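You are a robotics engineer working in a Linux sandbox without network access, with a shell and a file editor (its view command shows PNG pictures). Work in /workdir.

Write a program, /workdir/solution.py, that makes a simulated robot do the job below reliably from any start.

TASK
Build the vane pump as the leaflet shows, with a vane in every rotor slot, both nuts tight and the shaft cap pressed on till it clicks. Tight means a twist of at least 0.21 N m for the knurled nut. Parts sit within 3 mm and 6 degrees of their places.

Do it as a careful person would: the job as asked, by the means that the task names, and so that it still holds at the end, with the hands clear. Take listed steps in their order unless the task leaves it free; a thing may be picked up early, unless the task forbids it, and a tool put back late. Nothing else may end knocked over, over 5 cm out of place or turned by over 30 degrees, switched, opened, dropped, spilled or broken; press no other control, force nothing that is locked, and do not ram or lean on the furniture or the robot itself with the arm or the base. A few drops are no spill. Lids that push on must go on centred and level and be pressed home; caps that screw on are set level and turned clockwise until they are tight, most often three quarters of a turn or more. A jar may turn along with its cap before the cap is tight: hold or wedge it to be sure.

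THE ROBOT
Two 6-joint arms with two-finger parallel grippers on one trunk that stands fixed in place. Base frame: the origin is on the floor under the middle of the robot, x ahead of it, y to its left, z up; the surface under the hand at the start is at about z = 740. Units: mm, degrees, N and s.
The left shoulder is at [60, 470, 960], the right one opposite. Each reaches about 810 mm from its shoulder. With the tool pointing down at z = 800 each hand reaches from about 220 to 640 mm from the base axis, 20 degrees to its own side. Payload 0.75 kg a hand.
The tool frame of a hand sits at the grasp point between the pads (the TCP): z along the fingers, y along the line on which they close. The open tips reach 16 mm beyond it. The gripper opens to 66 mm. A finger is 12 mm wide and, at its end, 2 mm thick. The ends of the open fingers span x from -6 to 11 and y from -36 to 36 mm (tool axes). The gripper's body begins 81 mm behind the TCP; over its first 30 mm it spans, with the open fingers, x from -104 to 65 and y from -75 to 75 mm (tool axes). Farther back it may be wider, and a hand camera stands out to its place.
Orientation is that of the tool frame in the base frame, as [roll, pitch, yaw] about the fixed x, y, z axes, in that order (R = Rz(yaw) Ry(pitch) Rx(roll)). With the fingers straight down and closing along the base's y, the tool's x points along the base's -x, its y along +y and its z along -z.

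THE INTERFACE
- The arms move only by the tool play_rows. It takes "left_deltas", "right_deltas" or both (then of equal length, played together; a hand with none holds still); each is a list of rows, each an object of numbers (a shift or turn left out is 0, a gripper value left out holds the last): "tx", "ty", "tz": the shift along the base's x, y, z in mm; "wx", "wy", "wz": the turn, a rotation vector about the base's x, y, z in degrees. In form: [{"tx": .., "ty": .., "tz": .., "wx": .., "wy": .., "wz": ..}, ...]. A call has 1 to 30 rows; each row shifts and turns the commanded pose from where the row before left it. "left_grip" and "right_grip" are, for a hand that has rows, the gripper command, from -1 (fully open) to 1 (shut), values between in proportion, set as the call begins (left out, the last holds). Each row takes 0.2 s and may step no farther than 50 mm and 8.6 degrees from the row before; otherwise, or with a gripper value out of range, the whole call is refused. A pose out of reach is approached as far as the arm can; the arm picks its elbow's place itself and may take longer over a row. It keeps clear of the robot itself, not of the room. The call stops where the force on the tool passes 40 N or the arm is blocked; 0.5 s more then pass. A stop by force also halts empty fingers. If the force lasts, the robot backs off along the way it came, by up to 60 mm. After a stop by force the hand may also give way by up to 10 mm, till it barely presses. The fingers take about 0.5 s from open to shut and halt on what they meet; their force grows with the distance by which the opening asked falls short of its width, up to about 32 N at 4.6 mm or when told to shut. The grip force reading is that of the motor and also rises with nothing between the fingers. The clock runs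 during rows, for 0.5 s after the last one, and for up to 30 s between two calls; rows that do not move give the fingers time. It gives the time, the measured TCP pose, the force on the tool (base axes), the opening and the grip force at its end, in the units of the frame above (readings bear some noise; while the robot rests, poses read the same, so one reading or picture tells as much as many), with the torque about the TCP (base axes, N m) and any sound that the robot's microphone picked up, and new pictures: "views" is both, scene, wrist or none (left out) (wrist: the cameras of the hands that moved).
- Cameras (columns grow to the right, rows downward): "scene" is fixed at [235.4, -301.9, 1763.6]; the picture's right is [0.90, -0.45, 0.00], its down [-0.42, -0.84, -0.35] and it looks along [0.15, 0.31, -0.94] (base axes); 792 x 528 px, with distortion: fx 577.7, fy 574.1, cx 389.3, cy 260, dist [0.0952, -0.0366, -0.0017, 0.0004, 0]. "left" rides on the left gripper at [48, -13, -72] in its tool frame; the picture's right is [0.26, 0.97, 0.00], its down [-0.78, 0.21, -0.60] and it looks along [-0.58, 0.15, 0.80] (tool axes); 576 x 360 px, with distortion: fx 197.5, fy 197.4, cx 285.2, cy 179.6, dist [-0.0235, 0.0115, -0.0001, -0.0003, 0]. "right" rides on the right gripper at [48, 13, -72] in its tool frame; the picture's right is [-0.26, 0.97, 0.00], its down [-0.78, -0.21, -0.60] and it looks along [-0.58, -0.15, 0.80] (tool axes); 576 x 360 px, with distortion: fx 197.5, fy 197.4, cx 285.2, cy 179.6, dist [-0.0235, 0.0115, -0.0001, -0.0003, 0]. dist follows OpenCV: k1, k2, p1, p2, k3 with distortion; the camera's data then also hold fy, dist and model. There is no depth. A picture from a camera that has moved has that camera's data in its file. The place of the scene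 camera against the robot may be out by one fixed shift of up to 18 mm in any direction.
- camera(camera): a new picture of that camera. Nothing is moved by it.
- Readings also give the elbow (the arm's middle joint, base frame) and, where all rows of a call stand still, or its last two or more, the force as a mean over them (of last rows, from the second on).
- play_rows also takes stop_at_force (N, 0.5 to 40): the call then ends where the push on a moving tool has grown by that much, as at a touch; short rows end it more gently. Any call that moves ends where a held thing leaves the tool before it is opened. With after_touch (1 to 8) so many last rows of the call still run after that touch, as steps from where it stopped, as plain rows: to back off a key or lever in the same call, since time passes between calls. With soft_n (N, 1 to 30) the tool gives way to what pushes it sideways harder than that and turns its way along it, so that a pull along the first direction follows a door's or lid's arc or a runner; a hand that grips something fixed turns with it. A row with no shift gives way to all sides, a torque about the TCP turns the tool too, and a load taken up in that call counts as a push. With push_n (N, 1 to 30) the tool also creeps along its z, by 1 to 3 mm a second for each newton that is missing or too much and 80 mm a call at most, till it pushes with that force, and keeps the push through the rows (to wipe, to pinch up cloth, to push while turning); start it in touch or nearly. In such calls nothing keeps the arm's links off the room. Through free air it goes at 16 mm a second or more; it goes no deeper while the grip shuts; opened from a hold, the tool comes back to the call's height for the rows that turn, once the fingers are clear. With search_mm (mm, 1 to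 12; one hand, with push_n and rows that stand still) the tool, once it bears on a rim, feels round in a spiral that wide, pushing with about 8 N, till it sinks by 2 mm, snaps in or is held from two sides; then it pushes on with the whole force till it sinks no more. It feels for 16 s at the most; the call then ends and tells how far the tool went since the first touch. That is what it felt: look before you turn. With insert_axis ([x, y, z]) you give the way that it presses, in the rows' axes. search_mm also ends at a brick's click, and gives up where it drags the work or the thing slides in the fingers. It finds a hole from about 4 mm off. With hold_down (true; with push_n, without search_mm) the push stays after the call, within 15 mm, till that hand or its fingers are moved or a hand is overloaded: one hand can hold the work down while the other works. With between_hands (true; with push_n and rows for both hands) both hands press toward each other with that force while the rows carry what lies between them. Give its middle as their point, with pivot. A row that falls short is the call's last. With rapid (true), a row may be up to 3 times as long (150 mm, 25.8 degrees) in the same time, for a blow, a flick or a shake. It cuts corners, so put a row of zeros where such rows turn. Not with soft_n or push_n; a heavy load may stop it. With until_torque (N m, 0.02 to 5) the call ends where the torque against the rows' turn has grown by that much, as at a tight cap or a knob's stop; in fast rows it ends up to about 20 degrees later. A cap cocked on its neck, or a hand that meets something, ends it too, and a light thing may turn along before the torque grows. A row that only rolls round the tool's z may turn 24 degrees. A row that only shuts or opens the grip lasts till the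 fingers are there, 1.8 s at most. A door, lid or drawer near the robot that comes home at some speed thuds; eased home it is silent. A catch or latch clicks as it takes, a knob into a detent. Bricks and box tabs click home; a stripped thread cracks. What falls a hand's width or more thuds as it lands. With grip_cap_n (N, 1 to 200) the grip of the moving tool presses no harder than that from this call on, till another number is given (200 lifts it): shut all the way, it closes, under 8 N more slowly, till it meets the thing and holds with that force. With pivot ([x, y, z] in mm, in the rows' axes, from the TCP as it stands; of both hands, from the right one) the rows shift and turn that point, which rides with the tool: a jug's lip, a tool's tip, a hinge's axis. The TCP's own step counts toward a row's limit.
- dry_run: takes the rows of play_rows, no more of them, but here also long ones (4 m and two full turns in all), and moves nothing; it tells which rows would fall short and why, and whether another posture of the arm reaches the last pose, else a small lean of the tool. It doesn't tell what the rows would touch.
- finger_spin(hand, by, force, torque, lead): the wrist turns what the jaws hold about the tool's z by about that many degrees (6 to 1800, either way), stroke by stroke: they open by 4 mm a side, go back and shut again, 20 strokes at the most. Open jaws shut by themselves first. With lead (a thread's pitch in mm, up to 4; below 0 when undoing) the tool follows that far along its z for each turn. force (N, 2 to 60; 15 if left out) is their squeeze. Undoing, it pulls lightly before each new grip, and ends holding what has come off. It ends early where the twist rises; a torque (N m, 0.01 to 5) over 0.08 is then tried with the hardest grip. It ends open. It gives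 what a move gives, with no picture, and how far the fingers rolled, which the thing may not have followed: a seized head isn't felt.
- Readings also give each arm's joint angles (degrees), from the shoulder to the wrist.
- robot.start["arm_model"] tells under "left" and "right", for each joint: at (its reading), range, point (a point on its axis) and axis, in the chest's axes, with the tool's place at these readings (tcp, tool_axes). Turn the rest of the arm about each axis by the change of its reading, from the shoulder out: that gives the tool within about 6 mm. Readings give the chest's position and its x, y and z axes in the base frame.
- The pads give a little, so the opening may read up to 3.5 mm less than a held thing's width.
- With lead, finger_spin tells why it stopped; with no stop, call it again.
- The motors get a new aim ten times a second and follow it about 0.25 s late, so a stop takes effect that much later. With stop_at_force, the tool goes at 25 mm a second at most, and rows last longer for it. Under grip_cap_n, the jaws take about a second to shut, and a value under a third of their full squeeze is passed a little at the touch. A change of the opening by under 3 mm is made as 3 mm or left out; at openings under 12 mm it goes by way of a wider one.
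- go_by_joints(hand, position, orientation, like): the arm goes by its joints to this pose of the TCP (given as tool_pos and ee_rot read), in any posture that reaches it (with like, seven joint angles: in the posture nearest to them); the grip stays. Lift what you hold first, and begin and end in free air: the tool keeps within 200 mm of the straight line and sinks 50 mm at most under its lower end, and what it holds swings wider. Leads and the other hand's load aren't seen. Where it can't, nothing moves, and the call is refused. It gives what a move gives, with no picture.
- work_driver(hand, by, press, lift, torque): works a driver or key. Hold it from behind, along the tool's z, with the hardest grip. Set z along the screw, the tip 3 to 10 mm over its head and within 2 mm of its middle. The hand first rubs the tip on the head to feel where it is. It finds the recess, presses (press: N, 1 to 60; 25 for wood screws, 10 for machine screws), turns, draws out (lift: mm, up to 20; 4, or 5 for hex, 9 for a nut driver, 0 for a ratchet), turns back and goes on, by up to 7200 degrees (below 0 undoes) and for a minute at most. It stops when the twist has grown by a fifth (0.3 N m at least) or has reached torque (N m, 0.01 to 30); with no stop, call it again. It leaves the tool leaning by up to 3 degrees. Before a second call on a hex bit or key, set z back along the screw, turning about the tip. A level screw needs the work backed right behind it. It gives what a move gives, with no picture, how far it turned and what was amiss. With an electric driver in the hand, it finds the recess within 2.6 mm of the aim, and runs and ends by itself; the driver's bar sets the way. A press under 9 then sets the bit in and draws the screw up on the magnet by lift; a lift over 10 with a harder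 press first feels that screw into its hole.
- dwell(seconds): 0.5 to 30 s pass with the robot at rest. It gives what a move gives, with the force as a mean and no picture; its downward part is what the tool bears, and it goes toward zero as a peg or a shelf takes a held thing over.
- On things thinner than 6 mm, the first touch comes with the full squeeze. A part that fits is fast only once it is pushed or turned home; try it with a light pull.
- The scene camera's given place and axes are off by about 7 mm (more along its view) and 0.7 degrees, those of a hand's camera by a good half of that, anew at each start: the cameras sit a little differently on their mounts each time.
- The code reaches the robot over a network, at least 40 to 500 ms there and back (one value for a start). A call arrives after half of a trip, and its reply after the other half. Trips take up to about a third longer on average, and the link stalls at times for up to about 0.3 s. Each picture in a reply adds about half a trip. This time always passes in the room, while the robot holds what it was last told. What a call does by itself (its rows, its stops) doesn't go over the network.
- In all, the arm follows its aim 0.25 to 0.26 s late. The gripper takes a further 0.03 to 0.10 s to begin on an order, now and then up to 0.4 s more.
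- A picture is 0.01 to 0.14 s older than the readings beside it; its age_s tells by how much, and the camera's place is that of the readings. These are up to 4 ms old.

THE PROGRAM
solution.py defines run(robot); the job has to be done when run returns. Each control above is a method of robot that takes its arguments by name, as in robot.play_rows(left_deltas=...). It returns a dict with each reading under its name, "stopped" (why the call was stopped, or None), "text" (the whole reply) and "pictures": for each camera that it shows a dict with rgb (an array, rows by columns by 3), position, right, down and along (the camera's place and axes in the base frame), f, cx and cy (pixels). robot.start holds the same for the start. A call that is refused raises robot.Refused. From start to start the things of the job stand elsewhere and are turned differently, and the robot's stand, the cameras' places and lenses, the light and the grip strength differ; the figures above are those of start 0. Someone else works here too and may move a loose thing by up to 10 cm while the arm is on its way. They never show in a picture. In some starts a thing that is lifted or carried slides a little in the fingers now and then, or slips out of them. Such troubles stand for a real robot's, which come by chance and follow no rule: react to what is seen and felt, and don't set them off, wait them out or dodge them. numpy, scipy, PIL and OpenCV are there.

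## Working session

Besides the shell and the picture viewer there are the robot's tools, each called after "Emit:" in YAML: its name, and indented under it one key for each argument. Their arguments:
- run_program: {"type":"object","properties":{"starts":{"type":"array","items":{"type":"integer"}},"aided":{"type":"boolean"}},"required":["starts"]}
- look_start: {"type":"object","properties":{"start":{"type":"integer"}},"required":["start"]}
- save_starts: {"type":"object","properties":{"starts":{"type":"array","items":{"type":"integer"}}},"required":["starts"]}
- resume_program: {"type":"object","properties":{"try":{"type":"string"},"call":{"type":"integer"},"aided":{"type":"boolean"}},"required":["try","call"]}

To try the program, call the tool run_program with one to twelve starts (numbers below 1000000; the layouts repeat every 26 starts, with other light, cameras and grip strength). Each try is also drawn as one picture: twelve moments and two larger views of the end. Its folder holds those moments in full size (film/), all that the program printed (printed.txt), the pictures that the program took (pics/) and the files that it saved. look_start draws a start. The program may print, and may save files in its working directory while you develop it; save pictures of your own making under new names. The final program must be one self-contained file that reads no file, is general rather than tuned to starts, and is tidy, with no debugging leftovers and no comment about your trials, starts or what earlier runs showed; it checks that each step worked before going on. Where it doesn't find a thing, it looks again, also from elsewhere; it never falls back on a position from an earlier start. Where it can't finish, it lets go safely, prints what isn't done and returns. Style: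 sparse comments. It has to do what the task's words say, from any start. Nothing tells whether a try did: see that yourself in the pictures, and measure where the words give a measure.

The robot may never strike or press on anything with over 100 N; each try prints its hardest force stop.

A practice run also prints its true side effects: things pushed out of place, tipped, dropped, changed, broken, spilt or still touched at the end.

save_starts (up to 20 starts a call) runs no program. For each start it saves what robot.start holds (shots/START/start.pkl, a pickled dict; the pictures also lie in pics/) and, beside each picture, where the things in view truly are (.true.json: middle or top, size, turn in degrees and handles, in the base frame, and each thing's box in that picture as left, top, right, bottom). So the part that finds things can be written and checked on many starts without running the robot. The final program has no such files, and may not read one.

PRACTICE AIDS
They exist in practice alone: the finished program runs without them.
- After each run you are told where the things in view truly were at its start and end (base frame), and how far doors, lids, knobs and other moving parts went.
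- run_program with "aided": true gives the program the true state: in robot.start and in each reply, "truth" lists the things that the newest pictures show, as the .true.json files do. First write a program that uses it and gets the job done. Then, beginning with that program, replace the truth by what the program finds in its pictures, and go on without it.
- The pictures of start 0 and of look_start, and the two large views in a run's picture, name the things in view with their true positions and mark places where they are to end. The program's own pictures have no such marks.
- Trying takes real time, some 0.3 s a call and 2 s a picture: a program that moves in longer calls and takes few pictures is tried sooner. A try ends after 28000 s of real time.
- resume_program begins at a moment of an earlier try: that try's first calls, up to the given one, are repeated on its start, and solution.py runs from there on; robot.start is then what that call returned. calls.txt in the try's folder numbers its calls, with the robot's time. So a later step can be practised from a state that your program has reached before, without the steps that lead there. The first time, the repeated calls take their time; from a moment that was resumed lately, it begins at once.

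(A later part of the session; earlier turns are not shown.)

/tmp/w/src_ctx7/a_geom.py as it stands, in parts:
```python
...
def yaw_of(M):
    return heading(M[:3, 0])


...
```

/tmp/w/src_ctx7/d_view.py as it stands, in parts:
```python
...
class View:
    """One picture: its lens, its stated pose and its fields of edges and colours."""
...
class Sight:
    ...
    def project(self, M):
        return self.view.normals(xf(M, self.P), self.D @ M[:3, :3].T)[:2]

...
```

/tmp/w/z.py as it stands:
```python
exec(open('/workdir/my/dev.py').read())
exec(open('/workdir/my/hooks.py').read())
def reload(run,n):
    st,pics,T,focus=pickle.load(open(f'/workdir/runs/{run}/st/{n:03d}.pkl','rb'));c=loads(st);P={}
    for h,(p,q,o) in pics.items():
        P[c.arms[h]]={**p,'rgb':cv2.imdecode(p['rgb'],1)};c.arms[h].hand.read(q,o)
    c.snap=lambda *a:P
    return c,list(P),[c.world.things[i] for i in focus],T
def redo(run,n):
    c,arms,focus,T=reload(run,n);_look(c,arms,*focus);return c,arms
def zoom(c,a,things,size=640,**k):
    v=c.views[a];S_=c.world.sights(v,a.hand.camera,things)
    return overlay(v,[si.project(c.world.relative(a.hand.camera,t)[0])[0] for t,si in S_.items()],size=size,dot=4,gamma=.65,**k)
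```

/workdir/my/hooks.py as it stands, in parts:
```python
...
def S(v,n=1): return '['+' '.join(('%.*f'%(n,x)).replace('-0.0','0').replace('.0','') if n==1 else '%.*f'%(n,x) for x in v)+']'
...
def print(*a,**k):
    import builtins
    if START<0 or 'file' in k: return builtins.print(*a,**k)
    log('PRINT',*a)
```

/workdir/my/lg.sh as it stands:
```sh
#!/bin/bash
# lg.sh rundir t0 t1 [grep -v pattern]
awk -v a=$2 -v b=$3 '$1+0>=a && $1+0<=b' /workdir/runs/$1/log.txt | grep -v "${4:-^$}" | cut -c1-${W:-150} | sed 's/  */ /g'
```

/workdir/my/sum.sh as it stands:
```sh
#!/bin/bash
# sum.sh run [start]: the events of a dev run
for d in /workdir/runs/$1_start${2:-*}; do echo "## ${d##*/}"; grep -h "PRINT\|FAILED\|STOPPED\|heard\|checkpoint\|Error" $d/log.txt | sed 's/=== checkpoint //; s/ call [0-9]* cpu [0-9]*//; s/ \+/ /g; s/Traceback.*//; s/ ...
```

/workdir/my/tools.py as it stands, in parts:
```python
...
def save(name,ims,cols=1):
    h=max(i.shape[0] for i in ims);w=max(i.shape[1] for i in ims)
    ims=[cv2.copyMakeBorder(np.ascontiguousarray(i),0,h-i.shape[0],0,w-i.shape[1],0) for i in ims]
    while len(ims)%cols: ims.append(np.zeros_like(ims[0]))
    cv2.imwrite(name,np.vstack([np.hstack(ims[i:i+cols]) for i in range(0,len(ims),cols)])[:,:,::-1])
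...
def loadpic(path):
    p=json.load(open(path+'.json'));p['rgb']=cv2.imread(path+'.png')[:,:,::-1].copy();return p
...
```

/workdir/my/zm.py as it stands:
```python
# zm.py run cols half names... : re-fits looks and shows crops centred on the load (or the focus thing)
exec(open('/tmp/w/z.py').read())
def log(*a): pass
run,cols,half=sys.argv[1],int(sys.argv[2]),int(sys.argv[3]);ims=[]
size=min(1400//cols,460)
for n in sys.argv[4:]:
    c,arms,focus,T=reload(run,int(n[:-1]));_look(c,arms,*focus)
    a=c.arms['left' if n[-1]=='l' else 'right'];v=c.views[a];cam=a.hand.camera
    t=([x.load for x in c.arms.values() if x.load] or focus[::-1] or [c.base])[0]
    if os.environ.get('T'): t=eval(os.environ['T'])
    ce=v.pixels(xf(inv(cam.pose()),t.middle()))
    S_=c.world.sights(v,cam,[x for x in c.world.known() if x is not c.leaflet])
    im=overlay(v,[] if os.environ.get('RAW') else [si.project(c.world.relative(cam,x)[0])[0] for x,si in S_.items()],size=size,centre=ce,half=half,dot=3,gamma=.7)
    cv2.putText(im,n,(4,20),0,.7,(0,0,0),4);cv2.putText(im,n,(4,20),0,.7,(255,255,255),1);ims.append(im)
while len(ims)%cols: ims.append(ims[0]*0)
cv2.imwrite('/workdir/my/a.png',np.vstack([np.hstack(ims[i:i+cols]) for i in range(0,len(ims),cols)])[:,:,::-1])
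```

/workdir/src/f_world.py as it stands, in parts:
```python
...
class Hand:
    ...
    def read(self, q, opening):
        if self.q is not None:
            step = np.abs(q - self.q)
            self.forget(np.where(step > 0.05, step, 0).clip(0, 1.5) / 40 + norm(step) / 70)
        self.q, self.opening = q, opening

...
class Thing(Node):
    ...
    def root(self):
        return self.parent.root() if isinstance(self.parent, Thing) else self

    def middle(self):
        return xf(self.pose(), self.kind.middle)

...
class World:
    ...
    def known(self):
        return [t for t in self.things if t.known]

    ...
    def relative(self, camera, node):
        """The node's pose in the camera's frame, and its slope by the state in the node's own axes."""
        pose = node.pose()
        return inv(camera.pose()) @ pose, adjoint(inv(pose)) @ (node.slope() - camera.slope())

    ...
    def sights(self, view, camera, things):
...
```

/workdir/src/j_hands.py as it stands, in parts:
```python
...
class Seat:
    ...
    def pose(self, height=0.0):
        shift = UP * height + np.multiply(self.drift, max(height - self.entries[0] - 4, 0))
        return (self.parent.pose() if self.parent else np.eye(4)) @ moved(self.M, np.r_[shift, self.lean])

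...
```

Emit:
run_program:
  starts: [156,157,158,159,160,161]
  aided: true

```text
start 156: the program ran to its end; ended at 1831 s after 918 calls; force stops 0; side effects: none; picture: runs/036_start156/film.png
truly, at the start (base frame, mm): bronze wear plate middle [473.0, 201.0, 762.0], turned -84.0 degrees; cam ring middle [378.0, 190.0, 756.0], turned 20.0 degrees; steel port plate middle [576.0, 212.0, 762.0], turned -84.0 degrees; pump cover middle [380.0, 310.0, 755.0], turned 52.0 degrees; dowel pin middle [640.0, -207.0, 778.0], turned -101.0 degrees; dowel pin middle [632.0, -246.0, 778.0], turned -101.0 degrees; pump shaft middle [623.0, -295.0, 791.0], turned -101.0 degrees; slotted rotor middle [604.0, -363.0, 777.0], turned -101.0 degrees; pump vane middle [559.0, -191.0, 770.0], turned -11.0 degrees; pump vane middle [553.0, -227.0, 770.0], turned -11.0 degrees; pump vane middle [546.0, -262.0, 770.0], turned -11.0 degrees; pump vane middle [539.0, -297.0, 770.0], turned -11.0 degrees; pump vane middle [532.0, -333.0, 770.0], turned -11.0 degrees; pump vane middle [526.0, -368.0, 770.0], turned -11.0 degrees; knurled nut middle [455.0, -332.0, 751.0], turned -14.0 degrees; knurled nut middle [432.0, -152.0, 751.0], turned -11.0 degrees
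truly, at the end (base frame, mm): bronze wear plate middle [480.0, 0.0, 806.0], turned -90.0 degrees; cam ring middle [480.0, 0.0, 821.0], turned 90.0 degrees; steel port plate middle [480.0, 0.0, 836.0], turned -90.0 degrees; pump cover middle [480.0, 0.0, 849.0], turned 90.0 degrees; pump shaft middle [480.0, 0.0, 827.0], turned -87.0 degrees; knurled nut middle [467.0, 35.0, 865.0], turned 70.0 degrees; knurled nut middle [493.0, -35.0, 865.0], turned -4.0 degrees; shaft cap middle [480.0, 0.0, 873.0], turned -114.0 degrees; ribbed board middle [518.0, 271.0, 749.0], turned -84.0 degrees; pump parts holder middle [584.0, -288.0, 753.0], turned -101.0 degrees

start 157: the program ran to its end; ended at 2219 s after 1038 calls; force stops 0; side effects: none; picture: runs/036_start157/film.png
truly, at the start (base frame, mm): bronze wear plate middle [489.0, 333.0, 762.0], turned -80.0 degrees; cam ring middle [608.0, 522.0, 763.0], turned -50.0 degrees; steel port plate middle [591.0, 351.0, 762.0], turned -80.0 degrees; pump cover middle [349.0, 256.0, 749.0], turned 99.0 degrees; dowel pin middle [511.0, -97.0, 778.0], turned -83.0 degrees; dowel pin middle [516.0, -137.0, 778.0], turned -83.0 degrees; pump shaft middle [522.0, -186.0, 791.0], turned -83.0 degrees; slotted rotor middle [524.0, -256.0, 777.0], turned -83.0 degrees; pump vane middle [429.0, -107.0, 770.0], turned 7.0 degrees; pump vane middle [434.0, -142.0, 770.0], turned 7.0 degrees; pump vane middle [438.0, -178.0, 770.0], turned 7.0 degrees; pump vane middle [442.0, -214.0, 770.0], turned 7.0 degrees; pump vane middle [447.0, -250.0, 770.0], turned 7.0 degrees; pump vane middle [451.0, -285.0, 770.0], turned 7.0 degrees; knurled nut middle [377.0, 21.0, 751.0], turned -76.0 degrees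; knurled nut middle [603.0, 161.0, 751.0], turned 35.0 degrees
truly, at the end (base frame, mm): bronze wear plate middle [480.0, 100.0, 806.0], turned -90.0 degrees; cam ring middle [480.0, 100.0, 821.0], turned -90.0 degrees; steel port plate middle [480.0, 100.0, 836.0], turned -90.0 degrees; pump cover middle [480.0, 100.0, 849.0], turned 90.0 degrees; pump shaft middle [480.0, 100.0, 827.0], turned -90.0 degrees; knurled nut middle [493.0, 65.0, 865.0], turned -67.0 degrees; knurled nut middle [467.0, 135.0, 865.0], turned 66.0 degrees; shaft cap middle [718.0, -192.0, 748.0], turned -137.0 degrees; ribbed board middle [529.0, 406.0, 749.0], turned -80.0 degrees; pump parts holder middle [480.0, -190.0, 753.0], turned -82.0 degrees

start 158: the program ran to its end; ended at 2278 s after 1251 calls; force stops 0; side effects: none; picture: runs/036_start158/film.png
truly, at the start (base frame, mm): bronze wear plate middle [429.0, 317.0, 762.0], turned -81.0 degrees; cam ring middle [564.0, 521.0, 759.0], turned 153.0 degrees; steel port plate middle [532.0, 334.0, 762.0], turned -81.0 degrees; pump cover middle [331.0, 256.0, 749.0], turned -138.0 degrees; dowel pin middle [645.0, -143.0, 778.0], turned -124.0 degrees; dowel pin middle [623.0, -176.0, 778.0], turned -124.0 degrees; pump shaft middle [595.0, -218.0, 791.0], turned -124.0 degrees; slotted rotor middle [551.0, -273.0, 777.0], turned -124.0 degrees; pump vane middle [577.0, -97.0, 770.0], turned -34.0 degrees; pump vane middle [557.0, -127.0, 770.0], turned -34.0 degrees; pump vane middle [537.0, -157.0, 770.0], turned -34.0 degrees; pump vane middle [517.0, -187.0, 770.0], turned -34.0 degrees; pump vane middle [497.0, -217.0, 770.0], turned -34.0 degrees; pump vane middle [477.0, -247.0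, 770.0], turned -34.0 degrees; knurled nut middle [309.0, 3.0, 751.0], turned 109.0 degrees; knurled nut middle [273.0, 69.0, 751.0], turned 62.0 degrees
truly, at the end (base frame, mm): bronze wear plate middle [480.0, 100.0, 806.0], turned -90.0 degrees; cam ring middle [480.0, 100.0, 821.0], turned 90.0 degrees; steel port plate middle [480.0, 100.0, 836.0], turned -90.0 degrees; pump cover middle [480.0, 100.0, 849.0], turned -90.0 degrees; dowel pin middle [467.0, 65.0, 818.0], turned -125.0 degrees; knurled nut middle [493.0, 65.0, 865.0], turned 131.0 degrees; knurled nut middle [467.0, 135.0, 865.0], turned 125.0 degrees; shaft cap middle [480.0, 100.0, 872.0], turned -85.0 degrees; ribbed board middle [470.0, 390.0, 749.0], turned -81.0 degrees; pump parts holder middle [562.0, -196.0, 753.0], turned -124.0 degrees

start 159: the program ran to its end; ended at 876 s after 471 calls; force stops 0; side effects: none; picture: runs/036_start159/film.png
truly, at the start (base frame, mm): bronze wear plate middle [495.0, 237.0, 762.0], turned -94.0 degrees; cam ring middle [436.0, 387.0, 761.0], turned -76.0 degrees; steel port plate middle [599.0, 229.0, 762.0], turned -94.0 degrees; pump cover middle [563.0, 72.0, 757.0], turned 54.0 degrees; dowel pin middle [547.0, -201.0, 778.0], turned -128.0 degrees; dowel pin middle [523.0, -232.0, 778.0], turned -128.0 degrees; pump shaft middle [492.0, -272.0, 791.0], turned -128.0 degrees; slotted rotor middle [445.0, -324.0, 777.0], turned -128.0 degrees; pump vane middle [482.0, -151.0, 770.0], turned -38.0 degrees; pump vane middle [460.0, -179.0, 770.0], turned -38.0 degrees; pump vane middle [438.0, -208.0, 770.0], turned -38.0 degrees; pump vane middle [416.0, -236.0, 770.0], turned -38.0 degrees; pump vane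 middle [394.0, -265.0, 770.0], turned -38.0 degrees; pump vane middle [372.0, -293.0, 770.0], turned -38.0 degrees; knurled nut middle [585.0, -78.0, 751.0], turned 11.0 degrees; knurled nut middle [653.0, -276.0, 751.0], turned 43.0 degrees
truly, at the end (base frame, mm): bronze wear plate middle [495.0, 237.0, 762.0], turned -94.0 degrees; cam ring middle [436.0, 387.0, 761.0], turned -76.0 degrees; steel port plate middle [599.0, 229.0, 762.0], turned -94.0 degrees; pump cover middle [563.0, 72.0, 757.0], turned 54.0 degrees; dowel pin middle [491.0, 146.0, 743.0], turned 114.0 degrees; dowel pin middle [523.0, -232.0, 778.0], turned -132.0 degrees; pump shaft middle [495.0, -270.0, 791.0], turned -131.0 degrees; slotted rotor middle [445.0, -324.0, 777.0], turned -128.0 degrees; pump vane middle [461.0, -179.0, 770.0], turned -38.0 degrees; pump vane middle [439.0, -208.0, 770.0], turned -38.0 degrees; pump vane middle [417.0, -236.0, 770.0], turned -38.0 degrees; pump vane middle [395.0, -265.0, 770.0], turned -38.0 degrees; pump vane middle [373.0, -293.0, 770.0], turned -38.0 degrees; knurled nut middle [585.0, -78.0, 751.0], turned 11.0 degrees; knurled nut middle [653.0, -276.0, 751.0], turned 43.0 degrees; shaft cap middle [743.0, -366.0, 748.0], turned 36.0 degrees

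start 160: the program ran to its end; ended at 1258 s after 779 calls; force stops 0; side effects: none; picture: runs/036_start160/film.png
truly, at the start (base frame, mm): bronze wear plate middle [516.0, 200.0, 762.0], turned -97.0 degrees; cam ring middle [407.0, 115.0, 751.0], turned 24.0 degrees; steel port plate middle [620.0, 188.0, 762.0], turned -97.0 degrees; pump cover middle [658.0, 385.0, 758.0], turned -159.0 degrees; dowel pin middle [604.0, -185.0, 778.0], turned -89.0 degrees; dowel pin middle [605.0, -225.0, 778.0], turned -89.0 degrees; pump shaft middle [605.0, -275.0, 791.0], turned -89.0 degrees; slotted rotor middle [600.0, -345.0, 777.0], turned -89.0 degrees; pump vane middle [522.0, -186.0, 770.0], turned 1.0 degrees; pump vane middle [523.0, -222.0, 770.0], turned 1.0 degrees; pump vane middle [523.0, -258.0, 770.0], turned 1.0 degrees; pump vane middle [524.0, -294.0, 770.0], turned 1.0 degrees; pump vane middle [524.0, -330.0, 770.0], turned 1.0 degrees; pump vane middle [525.0, -366.0, 770.0], turned 1.0 degrees; knurled nut middle [385.0, -79.0, 751.0], turned -137.0 degrees; knurled nut middle [509.0, 69.0, 751.0], turned 136.0 degrees
truly, at the end (base frame, mm): bronze wear plate middle [530.0, -50.0, 806.0], turned -90.0 degrees; cam ring middle [530.0, -50.0, 821.0], turned -90.0 degrees; steel port plate middle [530.0, -50.0, 836.0], turned -90.0 degrees; pump cover middle [658.0, 385.0, 758.0], turned -160.0 degrees; dowel pin middle [543.0, -15.0, 818.0], turned -56.0 degrees; pump shaft middle [530.0, -50.0, 827.0], turned -92.0 degrees; knurled nut middle [385.0, -79.0, 751.0], turned -137.0 degrees; knurled nut middle [509.0, 69.0, 751.0], turned 136.0 degrees; shaft cap middle [457.0, -441.0, 748.0], turned -106.0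 degrees; pump parts holder middle [565.0, -276.0, 753.0], turned -89.0 degrees; ribbed board middle [575.0, 259.0, 749.0], turned -97.0 degrees

start 161: the program ran to its end; ended at 2182 s after 920 calls; force stops 0; side effects: none; picture: runs/036_start161/film.png
truly, at the start (base frame, mm): bronze wear plate middle [421.0, 325.0, 762.0], turned -95.0 degrees; cam ring middle [397.0, 488.0, 763.0], turned 173.0 degrees; steel port plate middle [524.0, 316.0, 762.0], turned -95.0 degrees; pump cover middle [574.0, 120.0, 756.0], turned -69.0 degrees; dowel pin middle [506.0, -119.0, 778.0], turned -97.0 degrees; dowel pin middle [502.0, -159.0, 778.0], turned -97.0 degrees; pump shaft middle [496.0, -209.0, 791.0], turned -97.0 degrees; slotted rotor middle [481.0, -277.0, 777.0], turned -97.0 degrees; pump vane middle [425.0, -110.0, 770.0], turned -7.0 degrees; pump vane middle [421.0, -145.0, 770.0], turned -7.0 degrees; pump vane middle [416.0, -181.0, 770.0], turned -7.0 degrees; pump vane middle [412.0, -217.0, 770.0], turned -7.0 degrees; pump vane middle [408.0, -252.0, 770.0], turned -7.0 degrees; pump vane middle [404.0, -288.0, 770.0], turned -7.0 degrees; knurled nut middle [487.0, 204.0, 752.0], turned -169.0 degrees; knurled nut middle [348.0, 55.0, 751.0], turned -9.0 degrees
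truly, at the end (base frame, mm): bronze wear plate middle [480.0, 100.0, 806.0], turned -90.0 degrees; cam ring middle [480.0, 100.0, 821.0], turned -90.0 degrees; steel port plate middle [480.0, 100.0, 836.0], turned -90.0 degrees; pump cover middle [480.0, 100.0, 849.0], turned -90.0 degrees; knurled nut middle [467.0, 135.0, 865.0], turned -85.0 degrees; knurled nut middle [493.0, 65.0, 865.0], turned 15.0 degrees; shaft cap middle [480.0, 100.0, 872.0], turned -99.0 degrees; ribbed board middle [478.0, 385.0, 749.0], turned -95.0 degrees; pump parts holder middle [456.0, -204.0, 753.0], turned -97.0 degrees
```

```bash
cd /workdir; my/sum.sh 036 | sed 's/[0-9]* s[0-9][0-9];//g'; grep -c "TEXT.*out of reach" runs/036*/log.txt
```

```text
## 036_start156
 41 survey;1814 heard: snap;1831 end;
## 036_start157
 45 survey;2205 FAILED pressing the cap on ;2219 end;
## 036_start158
 80 survey;128 ! right hand cannot reach where it has to go;1229 ! vane does not go in;1250 ! vane is not where it was;2265 heard: snap;2277 end;
## 036_start159
 99 survey;315 ! dowel pin does not go in;570 ! dowel pin is not on its seat;689 ! fingers missed the dowel pin;849 ! dowel pin is not on its seat;859 ! left hand finds no clear way;863 ! left hand finds no clear way;863 FAILED fitting dowel pin 1 ;875 end;
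## 036_start160
 63 survey;1248 FAILED fitting the cover ;1258 end;
## 036_start161
 48 survey;2161 heard: snap;2181 end;
runs/036_start156/log.txt:0
runs/036_start157/log.txt:0
runs/036_start158/log.txt:0
runs/036_start159/log.txt:0
runs/036_start160/log.txt:0
runs/036_start161/log.txt:0
```

```bash
cd /workdir && for s in 157 160; do echo "## $s"; grep -A30 FAILED runs/036_start$s/log.txt | grep -v '^    \|File' | head -3; tail -n 100 runs/036_start$s/log.txt | grep -v " mv \|^    \|File" | awk '/s1[36] call/{f=1} f' | cut -c1-120 | head -40; done
```

```text
## 157
2205.1 FAILED pressing the cap on Traceback (most recent call last):
<run_path>.Lost: the cap is nowhere to be seen

2140.8 === checkpoint s16 call 1006 cpu 197
2153.3 TEXT taken
2158.3 look 343 r[0 0 0] 
2164.2 look 344 r[0 0 0] 
2169.1 look 345 r[1.3 -1.1 1.1] 
2177.1 look 346 l[1.9 -1.4 2.1] 
2181.8 look 347 l[1.1 -0.9 -0.2] 
2187.3 look 348 r[0 0 0] 
2191.1 look 349 r[-0.7 -2 -4.4] 
2196.2 look 350 r[0.6 -0.3 2.9] 
2200.7 look 351 l[-1.1 0.2 0.7] 
2205.1 look 352 l[-1.4 -0.4 0] 
2205.1 FAILED pressing the cap on Traceback (most recent call last):
<run_path>.Lost: the cap is nowhere to be seen

2205.1 === checkpoint s17 call 1032 cpu 208
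2208.8  grip l 50.5 -> 50.5 [0 0 0.2]
2214.4  grip r 30.3 -> 30.4 [0.2 0.1 0.1]
2219.1 === checkpoint end call 1038 cpu 209
## 160
1248.5 FAILED fitting the cover Traceback (most recent call last):
<run_path>.Lost: the cover is nowhere to be seen

1181.6 === checkpoint s13 call 739 cpu 165
1196.0 TEXT taken
1203.9 TEXT taken
1206.9 TEXT taken
1211.0 look 272 r[0 0 0] 
1215.2 look 273 r[0 0 0] 
1218.5 look 274 r[1 2.5 0.5] 
1224.1 look 275 l[0 0 0] 
1227.5 look 276 l[0 0 0] 
1232.5 look 277 r[-1.8 -3.5 -1.8] 
1235.0 look 278 r[-0.9 0 0] 
1241.4 look 279 r[-0.6 -0.1 -0.4] 
1245.0 look 280 l[0.9 -0.4 -1] 
1248.5 look 281 l[-1.1 -0.5 -1.8] 
1248.5 FAILED fitting the cover Traceback (most recent call last):
<run_path>.Lost: the cover is nowhere to be seen

1248.5 === checkpoint s14 call 775 cpu 169
1258.1 === checkpoint end call 779 cpu 169
```

```bash
cd /workdir && my/lg.sh 036_start159 0 330 ' mv ' | cut -c1-175 | head -90
```

```text
 3.7 grip l 66.0 -> 66.0 [-0.2 0.4 -0.5]
 6.8 grip l 22 -> 22.0 [0.2 1.3 -0.2]
 9.6 grip l 66.0 -> 66.0 [-0.2 -0.3 -0.1]
 13.1 grip r 66.0 -> 66.0 [-1 0 -0.6]
 16.1 grip r 22 -> 22.0 [-0.1 -0.9 -0.3]
 18.9 grip r 66.0 -> 66.0 [-0.3 0.3 0.8]
 28.8 TEXT taken
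 38.9 TEXT taken
 48.2 TEXT taken
 54.2 look 1 l[-1 -19.1 5.8] board:0.74/318
 60.1 TEXT taken
 69.2 TEXT taken
 78.1 TEXT taken
 82.9 look 2 r[0 0 0] 
 87.0 look 3 r[0 0 0] 
 90.3 look 4 r[-2.1 -0.3 -2] 
 94.9 look 5 r[2.9 -0.3 5.8] body:0.70/244
 99.4 look 6 r[0.7 -3.1 6.3] tray:0.82/123
 99.4 === checkpoint survey call 44 cpu 7
 99.4 direct 0.3 detour inf
 110.6 look 7 r[1.3 1.3 5.2] tray:0.85/115 pin:0.59/28
 114.6 look 8 r[-0.4 -1 0.4] tray:0.85/118 pin:0.57/39
 121.9 look 9 r[-0.2 0.1 0.6] tray:0.80/126 pin:0.63/42
 124.0 grip r 0 -> 4.8 [0.5 0.2 0.1]
 125.0 look 10 r[0.2 0.1 0.2] pin:0.59/31 held [32.6 0.3 55.4] t0.6 inB [200.8 66.6 -53.5 -36.9]
 128.5 look 11 r[0.3 -0.3 0.5] pin:0.73/45 held [31.5 -0.2 56.3] t1.2 inB [200.8 67.3 -15.5 -37]
 134.8 look 12 r[-0.3 1.3 2.2] body:0.69/161 pin:0.64/45 held [31.6 -0.3 56.2] t0.3 inB [-36.2 11.4 28.6 39.8]
 144.2 look 13 r[0.1 0.1 0.5] l[0 0 0] body:0.66/171 pin:0.58/46 held [31.9 -0.2 56.1] t0.7 inB [-35.5 10.3 26.1 39.7]
 147.3 look 14 r[-0.2 0 0.4] l[0 0 0] body:0.60/206 pin:0.58/46 held [32.3 -0.1 56] t0.9 inB [-36.2 12.2 12.3 39.9]
 150.6 look 15 r[0.3 0.8 0.4] l[0 0 0] body:0.58/232 pin:0.59/47 held [33.6 0 55] t1.5 inB [-34.9 12.4 3.5 40.2]
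 154.6 look 16 r[-0.1 0.4 -0.1] l[0 0 0] body:0.57/215 pin:0.61/46 held [32.8 -0.1 55.2] t0.6 inB [-37.7 12.3 -0.9 40.1]
 154.6 off [-2.5 1.2 11.1 0.5 0.6 0.1]
 158.6 look 17 r[-0.1 0 0.2] l[0 0 0] body:0.57/250 pin:0.56/39 held [32 0 55.8] t1.0 inB [-36.6 13.9 -0.9 40]
 158.6 off [-0.7 1.7 11.1 0.8 0.9 0]
 161.6 look 18 r[0.3 0.1 -0.2] l[0 0 0] body:0.55/238 pin:0.55/46 held [32.3 -0.1 55.4] t0.6 inB [-32.1 14.9 3.6 39.7]
 165.5 look 19 r[0 0 0.3] l[0 0 0] body:0.55/242 pin:0.59/46 held [32.4 -0.1 55.4] t0.5 inB [-34.7 13.3 3.2 40.1]
 169.7 look 20 r[-0.2 0.1 0.1] l[0 0 0] body:0.56/261 pin:0.57/42 held [32.1 -0.2 55.7] t0.5 inB [-35.1 12.6 -0.9 39.7]
 169.7 off [-0.4 -0.2 11.1 0 0.6 -0.3]
 173.8 look 21 r[0.1 0.1 0.3] l[0 0 0] body:0.59/244 pin:0.61/38 held [31.4 -0.3 55.9] t1.2 inB [-36.6 15.4 -0.9 40.2]
 173.8 off [0.3 2.8 11.1 1.3 0.4 0.2]
 176.8 look 22 r[0 -0.1 -0.2] l[11.7 22.9 6] body:0.61/460 pin:0.53/45 held [31.9 -0.2 55.4] t1.0 inB [-31.9 15.5 5.1 39.9]
 180.7 look 23 r[0.2 0.1 0] l[-0.2 0.1 0.1] body:0.60/460 pin:0.61/45 held [31.9 -0.2 55.1] t0.3 inB [-34 14.4 3.7 39.9]
 184.9 look 24 r[-0.1 0.1 0.5] l[-0.1 0.2 -0.1] body:0.60/466 pin:0.58/45 held [31.8 -0.2 55.1] t0.1 inB [-33.9 13.5 2.8 40.3]
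 187.4 look 25 r[-0.1 -0.1 0] l[0 0 0] body:0.59/456 pin:0.61/45 held [31.9 -0.1 55] t0.4 inB [-35.1 13.2 3.7 40.3]
 191.4 look 26 r[0 0 0.4] l[0 0 0.1] body:0.64/474 pin:0.52/46 held [32 0 55.2] t0.7 inB [-33.2 13.1 -0.5 39.8]
 191.4 off [1.5 -1.1 11.5 -0.5 0.1 -0.2]
 195.3 look 27 r[0 0.2 0.2] l[0 0 0] body:0.62/463 pin:0.55/45 held [31.4 -0.2 55.3] t1.0 inB [-36.1 15.5 -0.5 39.9]
 195.3 off [0.7 2.6 11.5 1.1 0.5 -0.1]
 198.3 look 28 r[0.1 -0.2 -0.6] l[0 0 0] body:0.61/447 pin:0.58/45 held [31.5 -0.4 54.8] t0.2 inB [-33.8 15.3 5.5 40.1]
 202.3 look 29 r[0 0 0.6] l[0 0 0] body:0.61/481 pin:0.52/45 held [31.5 -0.3 54.7] t0.7 inB [-32.5 10.6 1 40.4]
 206.2 look 30 r[-0.2 0.2 -0.3] l[0 0 0] body:0.59/456 pin:0.50/45 held [31.4 -0.3 54.7] t1.0 inB [-36.1 13.6 2.7 40.3]
 210.0 look 31 r[0 -0.1 0] l[0 0 0] body:0.61/452 pin:0.53/45 held [31.4 -0.4 54.6] t0.8 inB [-35.2 14.2 7 40.2]
 213.8 look 32 r[0.1 0.1 0.5] l[0 0 0] body:0.61/478 pin:0.54/45 held [31.4 -0.3 54.5] t0.5 inB [-33.3 11.9 0 39.9]
 213.8 off [0.6 -1.9 12 -0.3 0 -0.1]
 217.8 look 33 r[0.1 0.3 -0.2] l[0 0 0] body:0.59/452 pin:0.45/45 held [31.2 -0.4 54.7] t0.5 inB [-37.6 15.3 -0.5 39.7]
 217.8 off [-0.5 3.4 11.5 0.7 0.2 -0.3]
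 220.8 look 34 r[0.1 -0.2 0] l[0 0 0] body:0.60/462 pin:0.44/46 held [31.5 -0.4 54.5] t0.8 inB [-35.2 13.6 2.4 40]
 224.7 look 35 r[-0.1 0.5 0.4] l[0 0 0] body:0.62/460 pin:0.49/46 held [32 -0.8 53.6] t0.6 inB [-36.4 14.2 -0.4 39.8]
 224.7 off [-0.3 1.8 11.6 0.3 -0.4 -0.2]
 228.8 look 36 r[-0.1 0.1 0.2] l[0 0 0] body:0.61/459 pin:0.48/46 held [32.2 -0.9 53.4] t0.2 inB [-36.8 14 -0.6 39.7]
 228.8 off [-0.7 1.9 11.4 0.4 0.2 -0.3]
 231.7 look 37 r[0.1 -0.6 -0.2] l[0 0 0] body:0.58/466 pin:0.53/46 held [32.9 -1 52.9] t1.6 inB [-33.8 12.3 3.2 40]
 235.2 look 38 r[0 0 -0.1] l[0 0 0] body:0.59/461 pin:0.55/46 held [33 -0.9 52.8] t1.5 inB [-34.1 13.1 4.7 40]
 238.6 look 39 r[0.2 0.2 0.1] l[0 0 0] body:0.59/453 pin:0.52/46 held [32.8 -1 52.9] t1.2 inB [-34.1 13.3 3.3 40]
 242.4 look 40 r[-0.3 0 -0.1] l[0 0 0] body:0.58/463 pin:0.51/46 held [33 -0.9 52.8] t1.2 inB [-34.3 12.4 3.6 40.1]
 246.2 look 41 r[0 0.4 0.4] l[0 0 0] body:0.62/458 pin:0.52/46 held [34.6 -1.2 51.2] t2.1 inB [-34.1 12.6 -0.7 39.8]
 246.2 off [0.4 -0.8 11.3 -1.3 -1.2 -0.2]
 250.1 look 42 r[-0.2 0.5 0.1] l[0 0 0] body:0.60/411 pin:0.63/42 held [35 -1.4 50.6] t0.4 inB [-37.2 13.9 -1.3 39.8]
 250.1 off [-1.1 2.1 10.7 -0.1 0 -0.2]
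 253.1 look 43 r[0 -0.2 0.2] l[0 0 0] body:0.60/427 pin:0.59/43 held [34.9 -1.4 50.7] t0.5 inB [-33.9 11.7 -1.1 40]
 256.8 look 44 r[0.1 0.1 0.2] l[0 0 0] body:0.60/443 pin:0.62/51 held [36.5 -1.3 49.7] t2.5 inB [-32.9 12.4 4.7 40.3]
 260.8 look 45 r[-0.3 0.1 0.3] l[0 -0.1 0.1] body:0.61/449 pin:0.62/51 held [36.5 -1.2 49.6] t1.3 inB [-33.6 12.8 2.7 40.1]
 264.9 look 46 r[0.1 0.2 0.1] l[0 0 0.1] body:0.61/425 pin:0.56/51 held [36.7 -1.2 49.4] t1.2 inB [-34.3 11.4 1.6 40.3]
 269.0 look 47 r[-0.1 0.2 0.3] l[0 0 0] body:0.61/417 pin:0.65/46 held [37.1 -1.4 48.5] t0.5 inB [-35.2 12.3 -1 39.8]
 269.0 off [-0.6 -0.4 11 -0.1 -0.2 -0.2]
 273.0 look 48 r[-0.1 0.3 0] l[0 0 0] body:0.61/399 pin:0.61/47 held [37.2 -1.4 48.4] t0.2 inB [-36.8 12.7 -1.2 40]
 273.0 off [-1.6 0.9 10.8 0.4 0.3 0]
 276.0 look 49 r[0 0 -0.1] l[0 0 0] body:0.59/423 pin:0.60/55 held [37.9 -1.8 47.5] t1.4 inB [-32 12.9 0.9 40.1]
 280.0 look 50 r[0 -0.2 0] l[0 0 0] body:0.61/434 pin:0.60/56 held [38.4 -1.7 47] t1.1 inB [-34 13.4 4.7 39.8]
 284.1 look 51 r[0 0.2 0.1] l[0 0 0] body:0.62/400 pin:0.58/57 held [38.8 -1.6 46.6] t0.6 inB [-34.7 12.7 2 39.7]
 288.0 look 52 r[-0.4 0.2 0.6] l[0 0 0] body:0.63/395 pin:0.64/51 held [39.2 -1.6 46.2] t0.6 inB [-35 12.1 -0.6 40]
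 288.0 off [-0.5 -0.7 11.4 -0.4 0.1 0]
 291.8 look 53 r[0 0.1 0.2] l[0 0 0] body:0.61/389 pin:0.58/58 held [39.3 -1.5 46] t0.2 inB [-36.1 13.8 -0.7 39.8]
 291.8 off [-0.4 1.3 11.3 0.4 0.3 -0.2]
 294.7 look 54 r[0 0.1 -0.2] l[0 0 0] body:0.63/406 pin:0.61/60 held [40.3 -1.5 45] t2.0 inB [-32.3 12.7 1.3 40.1]
 298.5 look 55 r[0.1 0 0] l[0 0 0] body:0.62/391 pin:0.59/60 held [40.4 -1.5 44.8] t1.2 inB [-34.7 13.7 4.5 39.7]
 301.2 look 56 r[0 0 -0.1] l[0 0 0] body:0.61/413 pin:0.59/59 held [40.8 -1.5 44.4] t1.6 inB [-34.3 13.6 5.6 39.7]
 303.9 look 57 r[-0.2 0.2 0.2] l[0 0 0] body:0.61/389 pin:0.58/59 held [41 -1.5 44.2] t1.3 inB [-34.6 12.7 3.4 39.6]
 307.6 look 58 r[-0.2 0.3 0.5] l[0 0 0] body:0.63/385 pin:0.56/60 held [40.8 -1.4 44.1] t0.2 inB [-35.8 12.6 -0.4 39.8]
 307.6 off [-0.8 0.2 11.6 0.2 0.4 -0.2]
```

```bash
cd /workdir && rm -f my/a.png; python my/zm.py 036_start159 3 75 13l 22l 22r 25l 57l 57r 2>&1 | tail -3; my/lg.sh 036_start159 48 60; grep -m3 "mv l" -A0 runs/036_start159/log.txt
```

```text
 48.2 mv r 29 [230 -640 1020] miss [-1.4 0.1 3.2] 0.6 Fz 2
 48.2 TEXT taken
 53.1 mv l 14 [440 377 966] miss [-1.1 1 -0.6] 0.2 Fz 3
 54.2 look 1 l[-1 -19.1 5.8] board:0.74/318
 58.9 mv l 15 [230 640 1020] miss [0.4 -0.2 1.7] 0.6 Fz -5
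  23.3  mv l 17  [230 640 1020] miss [0.5 1.3 -3.9] 0.9 Fz -3
--
  32.1  mv l 1  [230 640 1020] miss [-0.2 0.1 3.8] 0.7 Fz 1
--
  41.3  mv l 1  [230 640 1020] miss [-1 0.6 -0.4] 0.3 Fz 3
```

View /workdir/my/a.png

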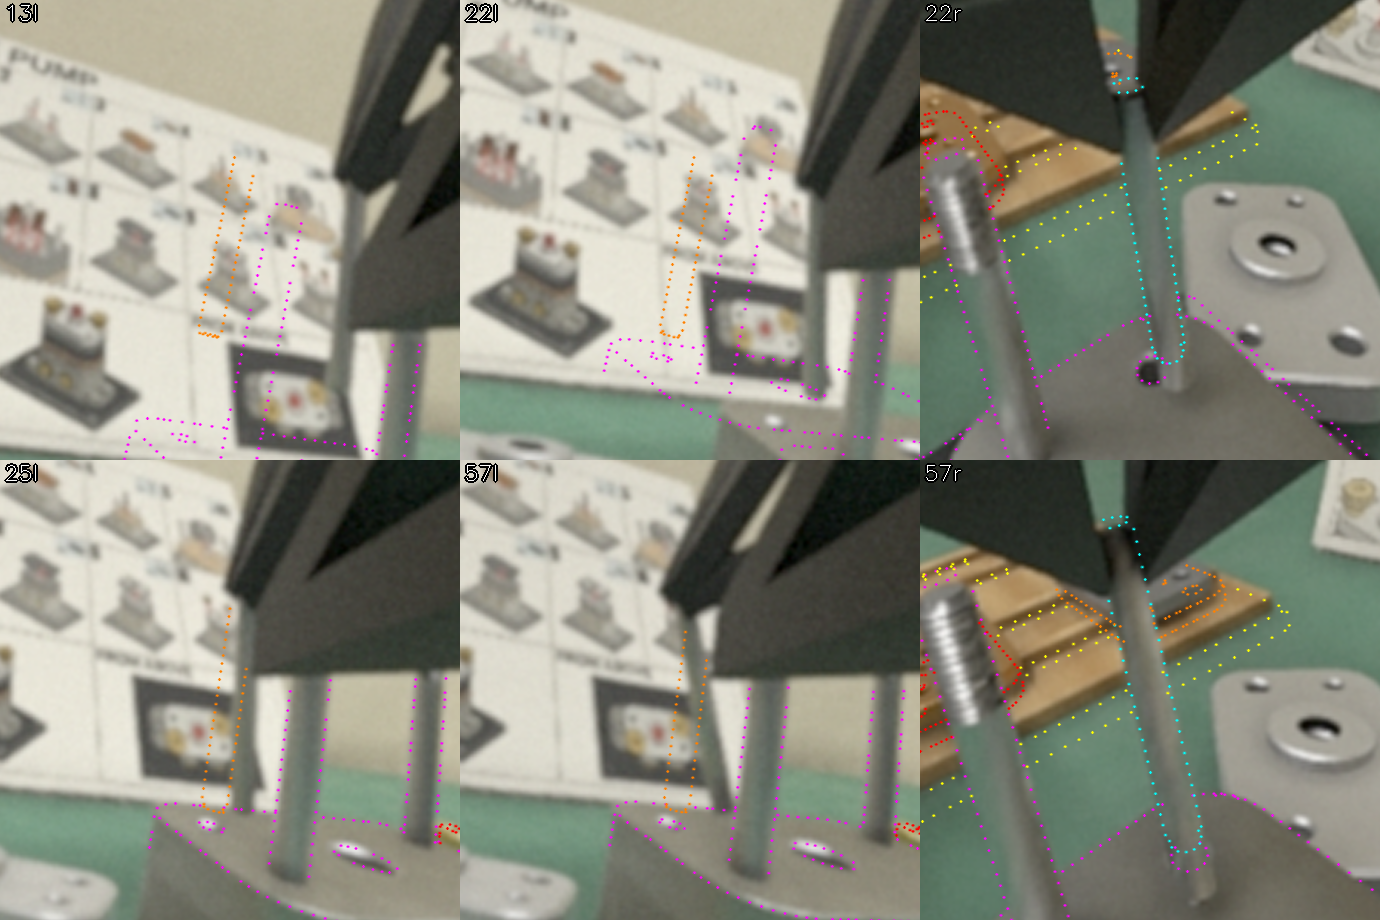

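```bash
cd /workdir && ls runs/036_start159/pics | head -20; cat my/dev.py | head -30; sed -n 1,40p my/tools.py
```

```text
000_left.json
000_left.png
000_right.json
000_right.png
000_scene.json
000_scene.png
003_left.json
003_left.png
006_left.json
006_left.png
011_right.json
011_right.png
013_right.json
013_right.png
020_scene.json
020_scene.png
024_scene.json
024_scene.png
028_scene.json
028_scene.png
import glob,pickle,json,sys,time,os
for _f in sorted(glob.glob('/workdir/src/*.py')): exec(compile(open(_f).read(),_f,'exec'))
exec(open('/workdir/my/tools.py').read())
import glob,pickle,json,sys,time,os
np.set_printoptions(precision=2,suppress=True,linewidth=200)
def save(name,ims,cols=1):
    h=max(i.shape[0] for i in ims);w=max(i.shape[1] for i in ims)
    ims=[cv2.copyMakeBorder(np.ascontiguousarray(i),0,h-i.shape[0],0,w-i.shape[1],0) for i in ims]
    while len(ims)%cols: ims.append(np.zeros_like(ims[0]))
    cv2.imwrite(name,np.vstack([np.hstack(ims[i:i+cols]) for i in range(0,len(ims),cols)])[:,:,::-1])
def overlay(v,sets,size=480,centre=None,half=None,flip=True,text='',gamma=.8,dot=4):
    allp=np.vstack([s for s in sets if len(s)]+[np.zeros((0,2))])
    if centre is None: centre=(allp.max(0)+allp.min(0))/2 if len(allp) else v.size/2
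    if half is None: half=max((allp.max(0)-allp.min(0)).max()/2+10,25) if len(allp) else 280
    sc=size/2/half*(-1 if flip else 1)
    A=np.array([[sc,0,size/2-sc*centre[0]],[0,sc,size/2-sc*centre[1]]])
    im=cv2.warpAffine((255*(v.rgb/255.)**gamma).astype(np.uint8),A,(size,size),flags=cv2.INTER_CUBIC)
    for s,col in zip(sets,[(255,0,255),(255,255,0),(0,255,255),(255,0,0),(255,128,0)]*9):
        for u in s: cv2.circle(im,tuple(((A@[u[0],u[1],1])*4).round().clip(-9999,19999).astype(int).tolist()),dot,col,-1,cv2.LINE_AA,2)
    for k,t in enumerate(text.split('\n')):
        cv2.putText(im,t,(3,14+15*k),0,.45,(0,0,0),3);cv2.putText(im,t,(3,14+15*k),0,.45,(255,255,255),1)
    return im
def rect(v,M,z,ext=(-60,60,-40,40),sc=8,gamma=.8):
    x,y=np.meshgrid(np.arange(ext[0],ext[1],1/sc),np.arange(ext[3],ext[2],-1/sc))
    uv=v.pixels(xf(M,np.stack([x,y,x*0+z],-1))).astype(np.float32)
    im=cv2.remap((255*(v.rgb/255.)**gamma).astype(np.uint8),uv[...,0],uv[...,1],cv2.INTER_CUBIC)
    for X in range(int(np.ceil(ext[0]/10)*10),ext[1],10):
        for Y in range(int(np.ceil(ext[2]/10)*10),ext[3],10):
            cv2.circle(im,(int((X-ext[0])*sc),int((ext[3]-Y)*sc)),3 if X==Y==0 else 1,(255,0,0),-1)
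    return im
def loadpic(path):
    p=json.load(open(path+'.json'));p['rgb']=cv2.imread(path+'.png')[:,:,::-1].copy();return p
def total(VM,shape,sp=.7):
    t=0;w=0
    for v,M,*scr in VM:
        s=Sight.of(v,shape,M,*scr,most=900)
        if len(s.P)>5: t+=s.score(M,sp)*s.size;w+=s.size
    return t/w
def bundle(VM,make,p,steps,iters=3,cov=np.eye(6)*100):
    for it in range(iters):
        for k,st in steps.items():
            st=st/(1+it*.7);c=p[k];xs=np.arange(-3,4)*st
            sc=[total(VM,make(**{**p,k:c+x})) for x in xs]
```

```bash
cd /workdir && cat > /tmp/w/t3.py <<'E'
exec(open('/tmp/w/z.py').read())
def log(*a): pass
run=sys.argv[1];ims=[]
c,arms,focus,T=reload(run,1)
for t in c.world.known():
    if t.root() is t: print(t.kind.name,S(t.middle(),0),'%.0f'%yaw_of(t.pose()),'%.2f'%t.score)
print([(t['name'],t['centre'],t['yaw']) for t in T if 'board' in t['name']])
for f in sorted(glob.glob(f'/workdir/runs/{run}/pics/*scene.png'))[1:3]:
    v=View(loadpic(f[:-4]));w=c.world
    S_=w.sights(v,w.scene,w.known());im=v.rgb.copy()
    for t,si in S_.items():
        for u in si.project(w.relative(w.scene,t)[0])[0]: im[int(u[1]+.5),int(u[0]+.5)]=(255,0,255)
    ims.append(im)
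c,arms=redo(run,1);ims.append(zoom(c,arms[0],c.world.known(),528,centre=np.array([288,180]),half=200))
save('/workdir/my/a.png',ims,2)
E
rm -f my/a.png; python /tmp/w/t3.py 036_start159
```

```text
tray [447 -263 753] -127 0.67
board [532 267 749] -94 0.65
leaflet [795 -25 869] 1 0.97
nut [568 -96 751] -0 0.91
nut [635 -291 751] -0 0.92
[]
```

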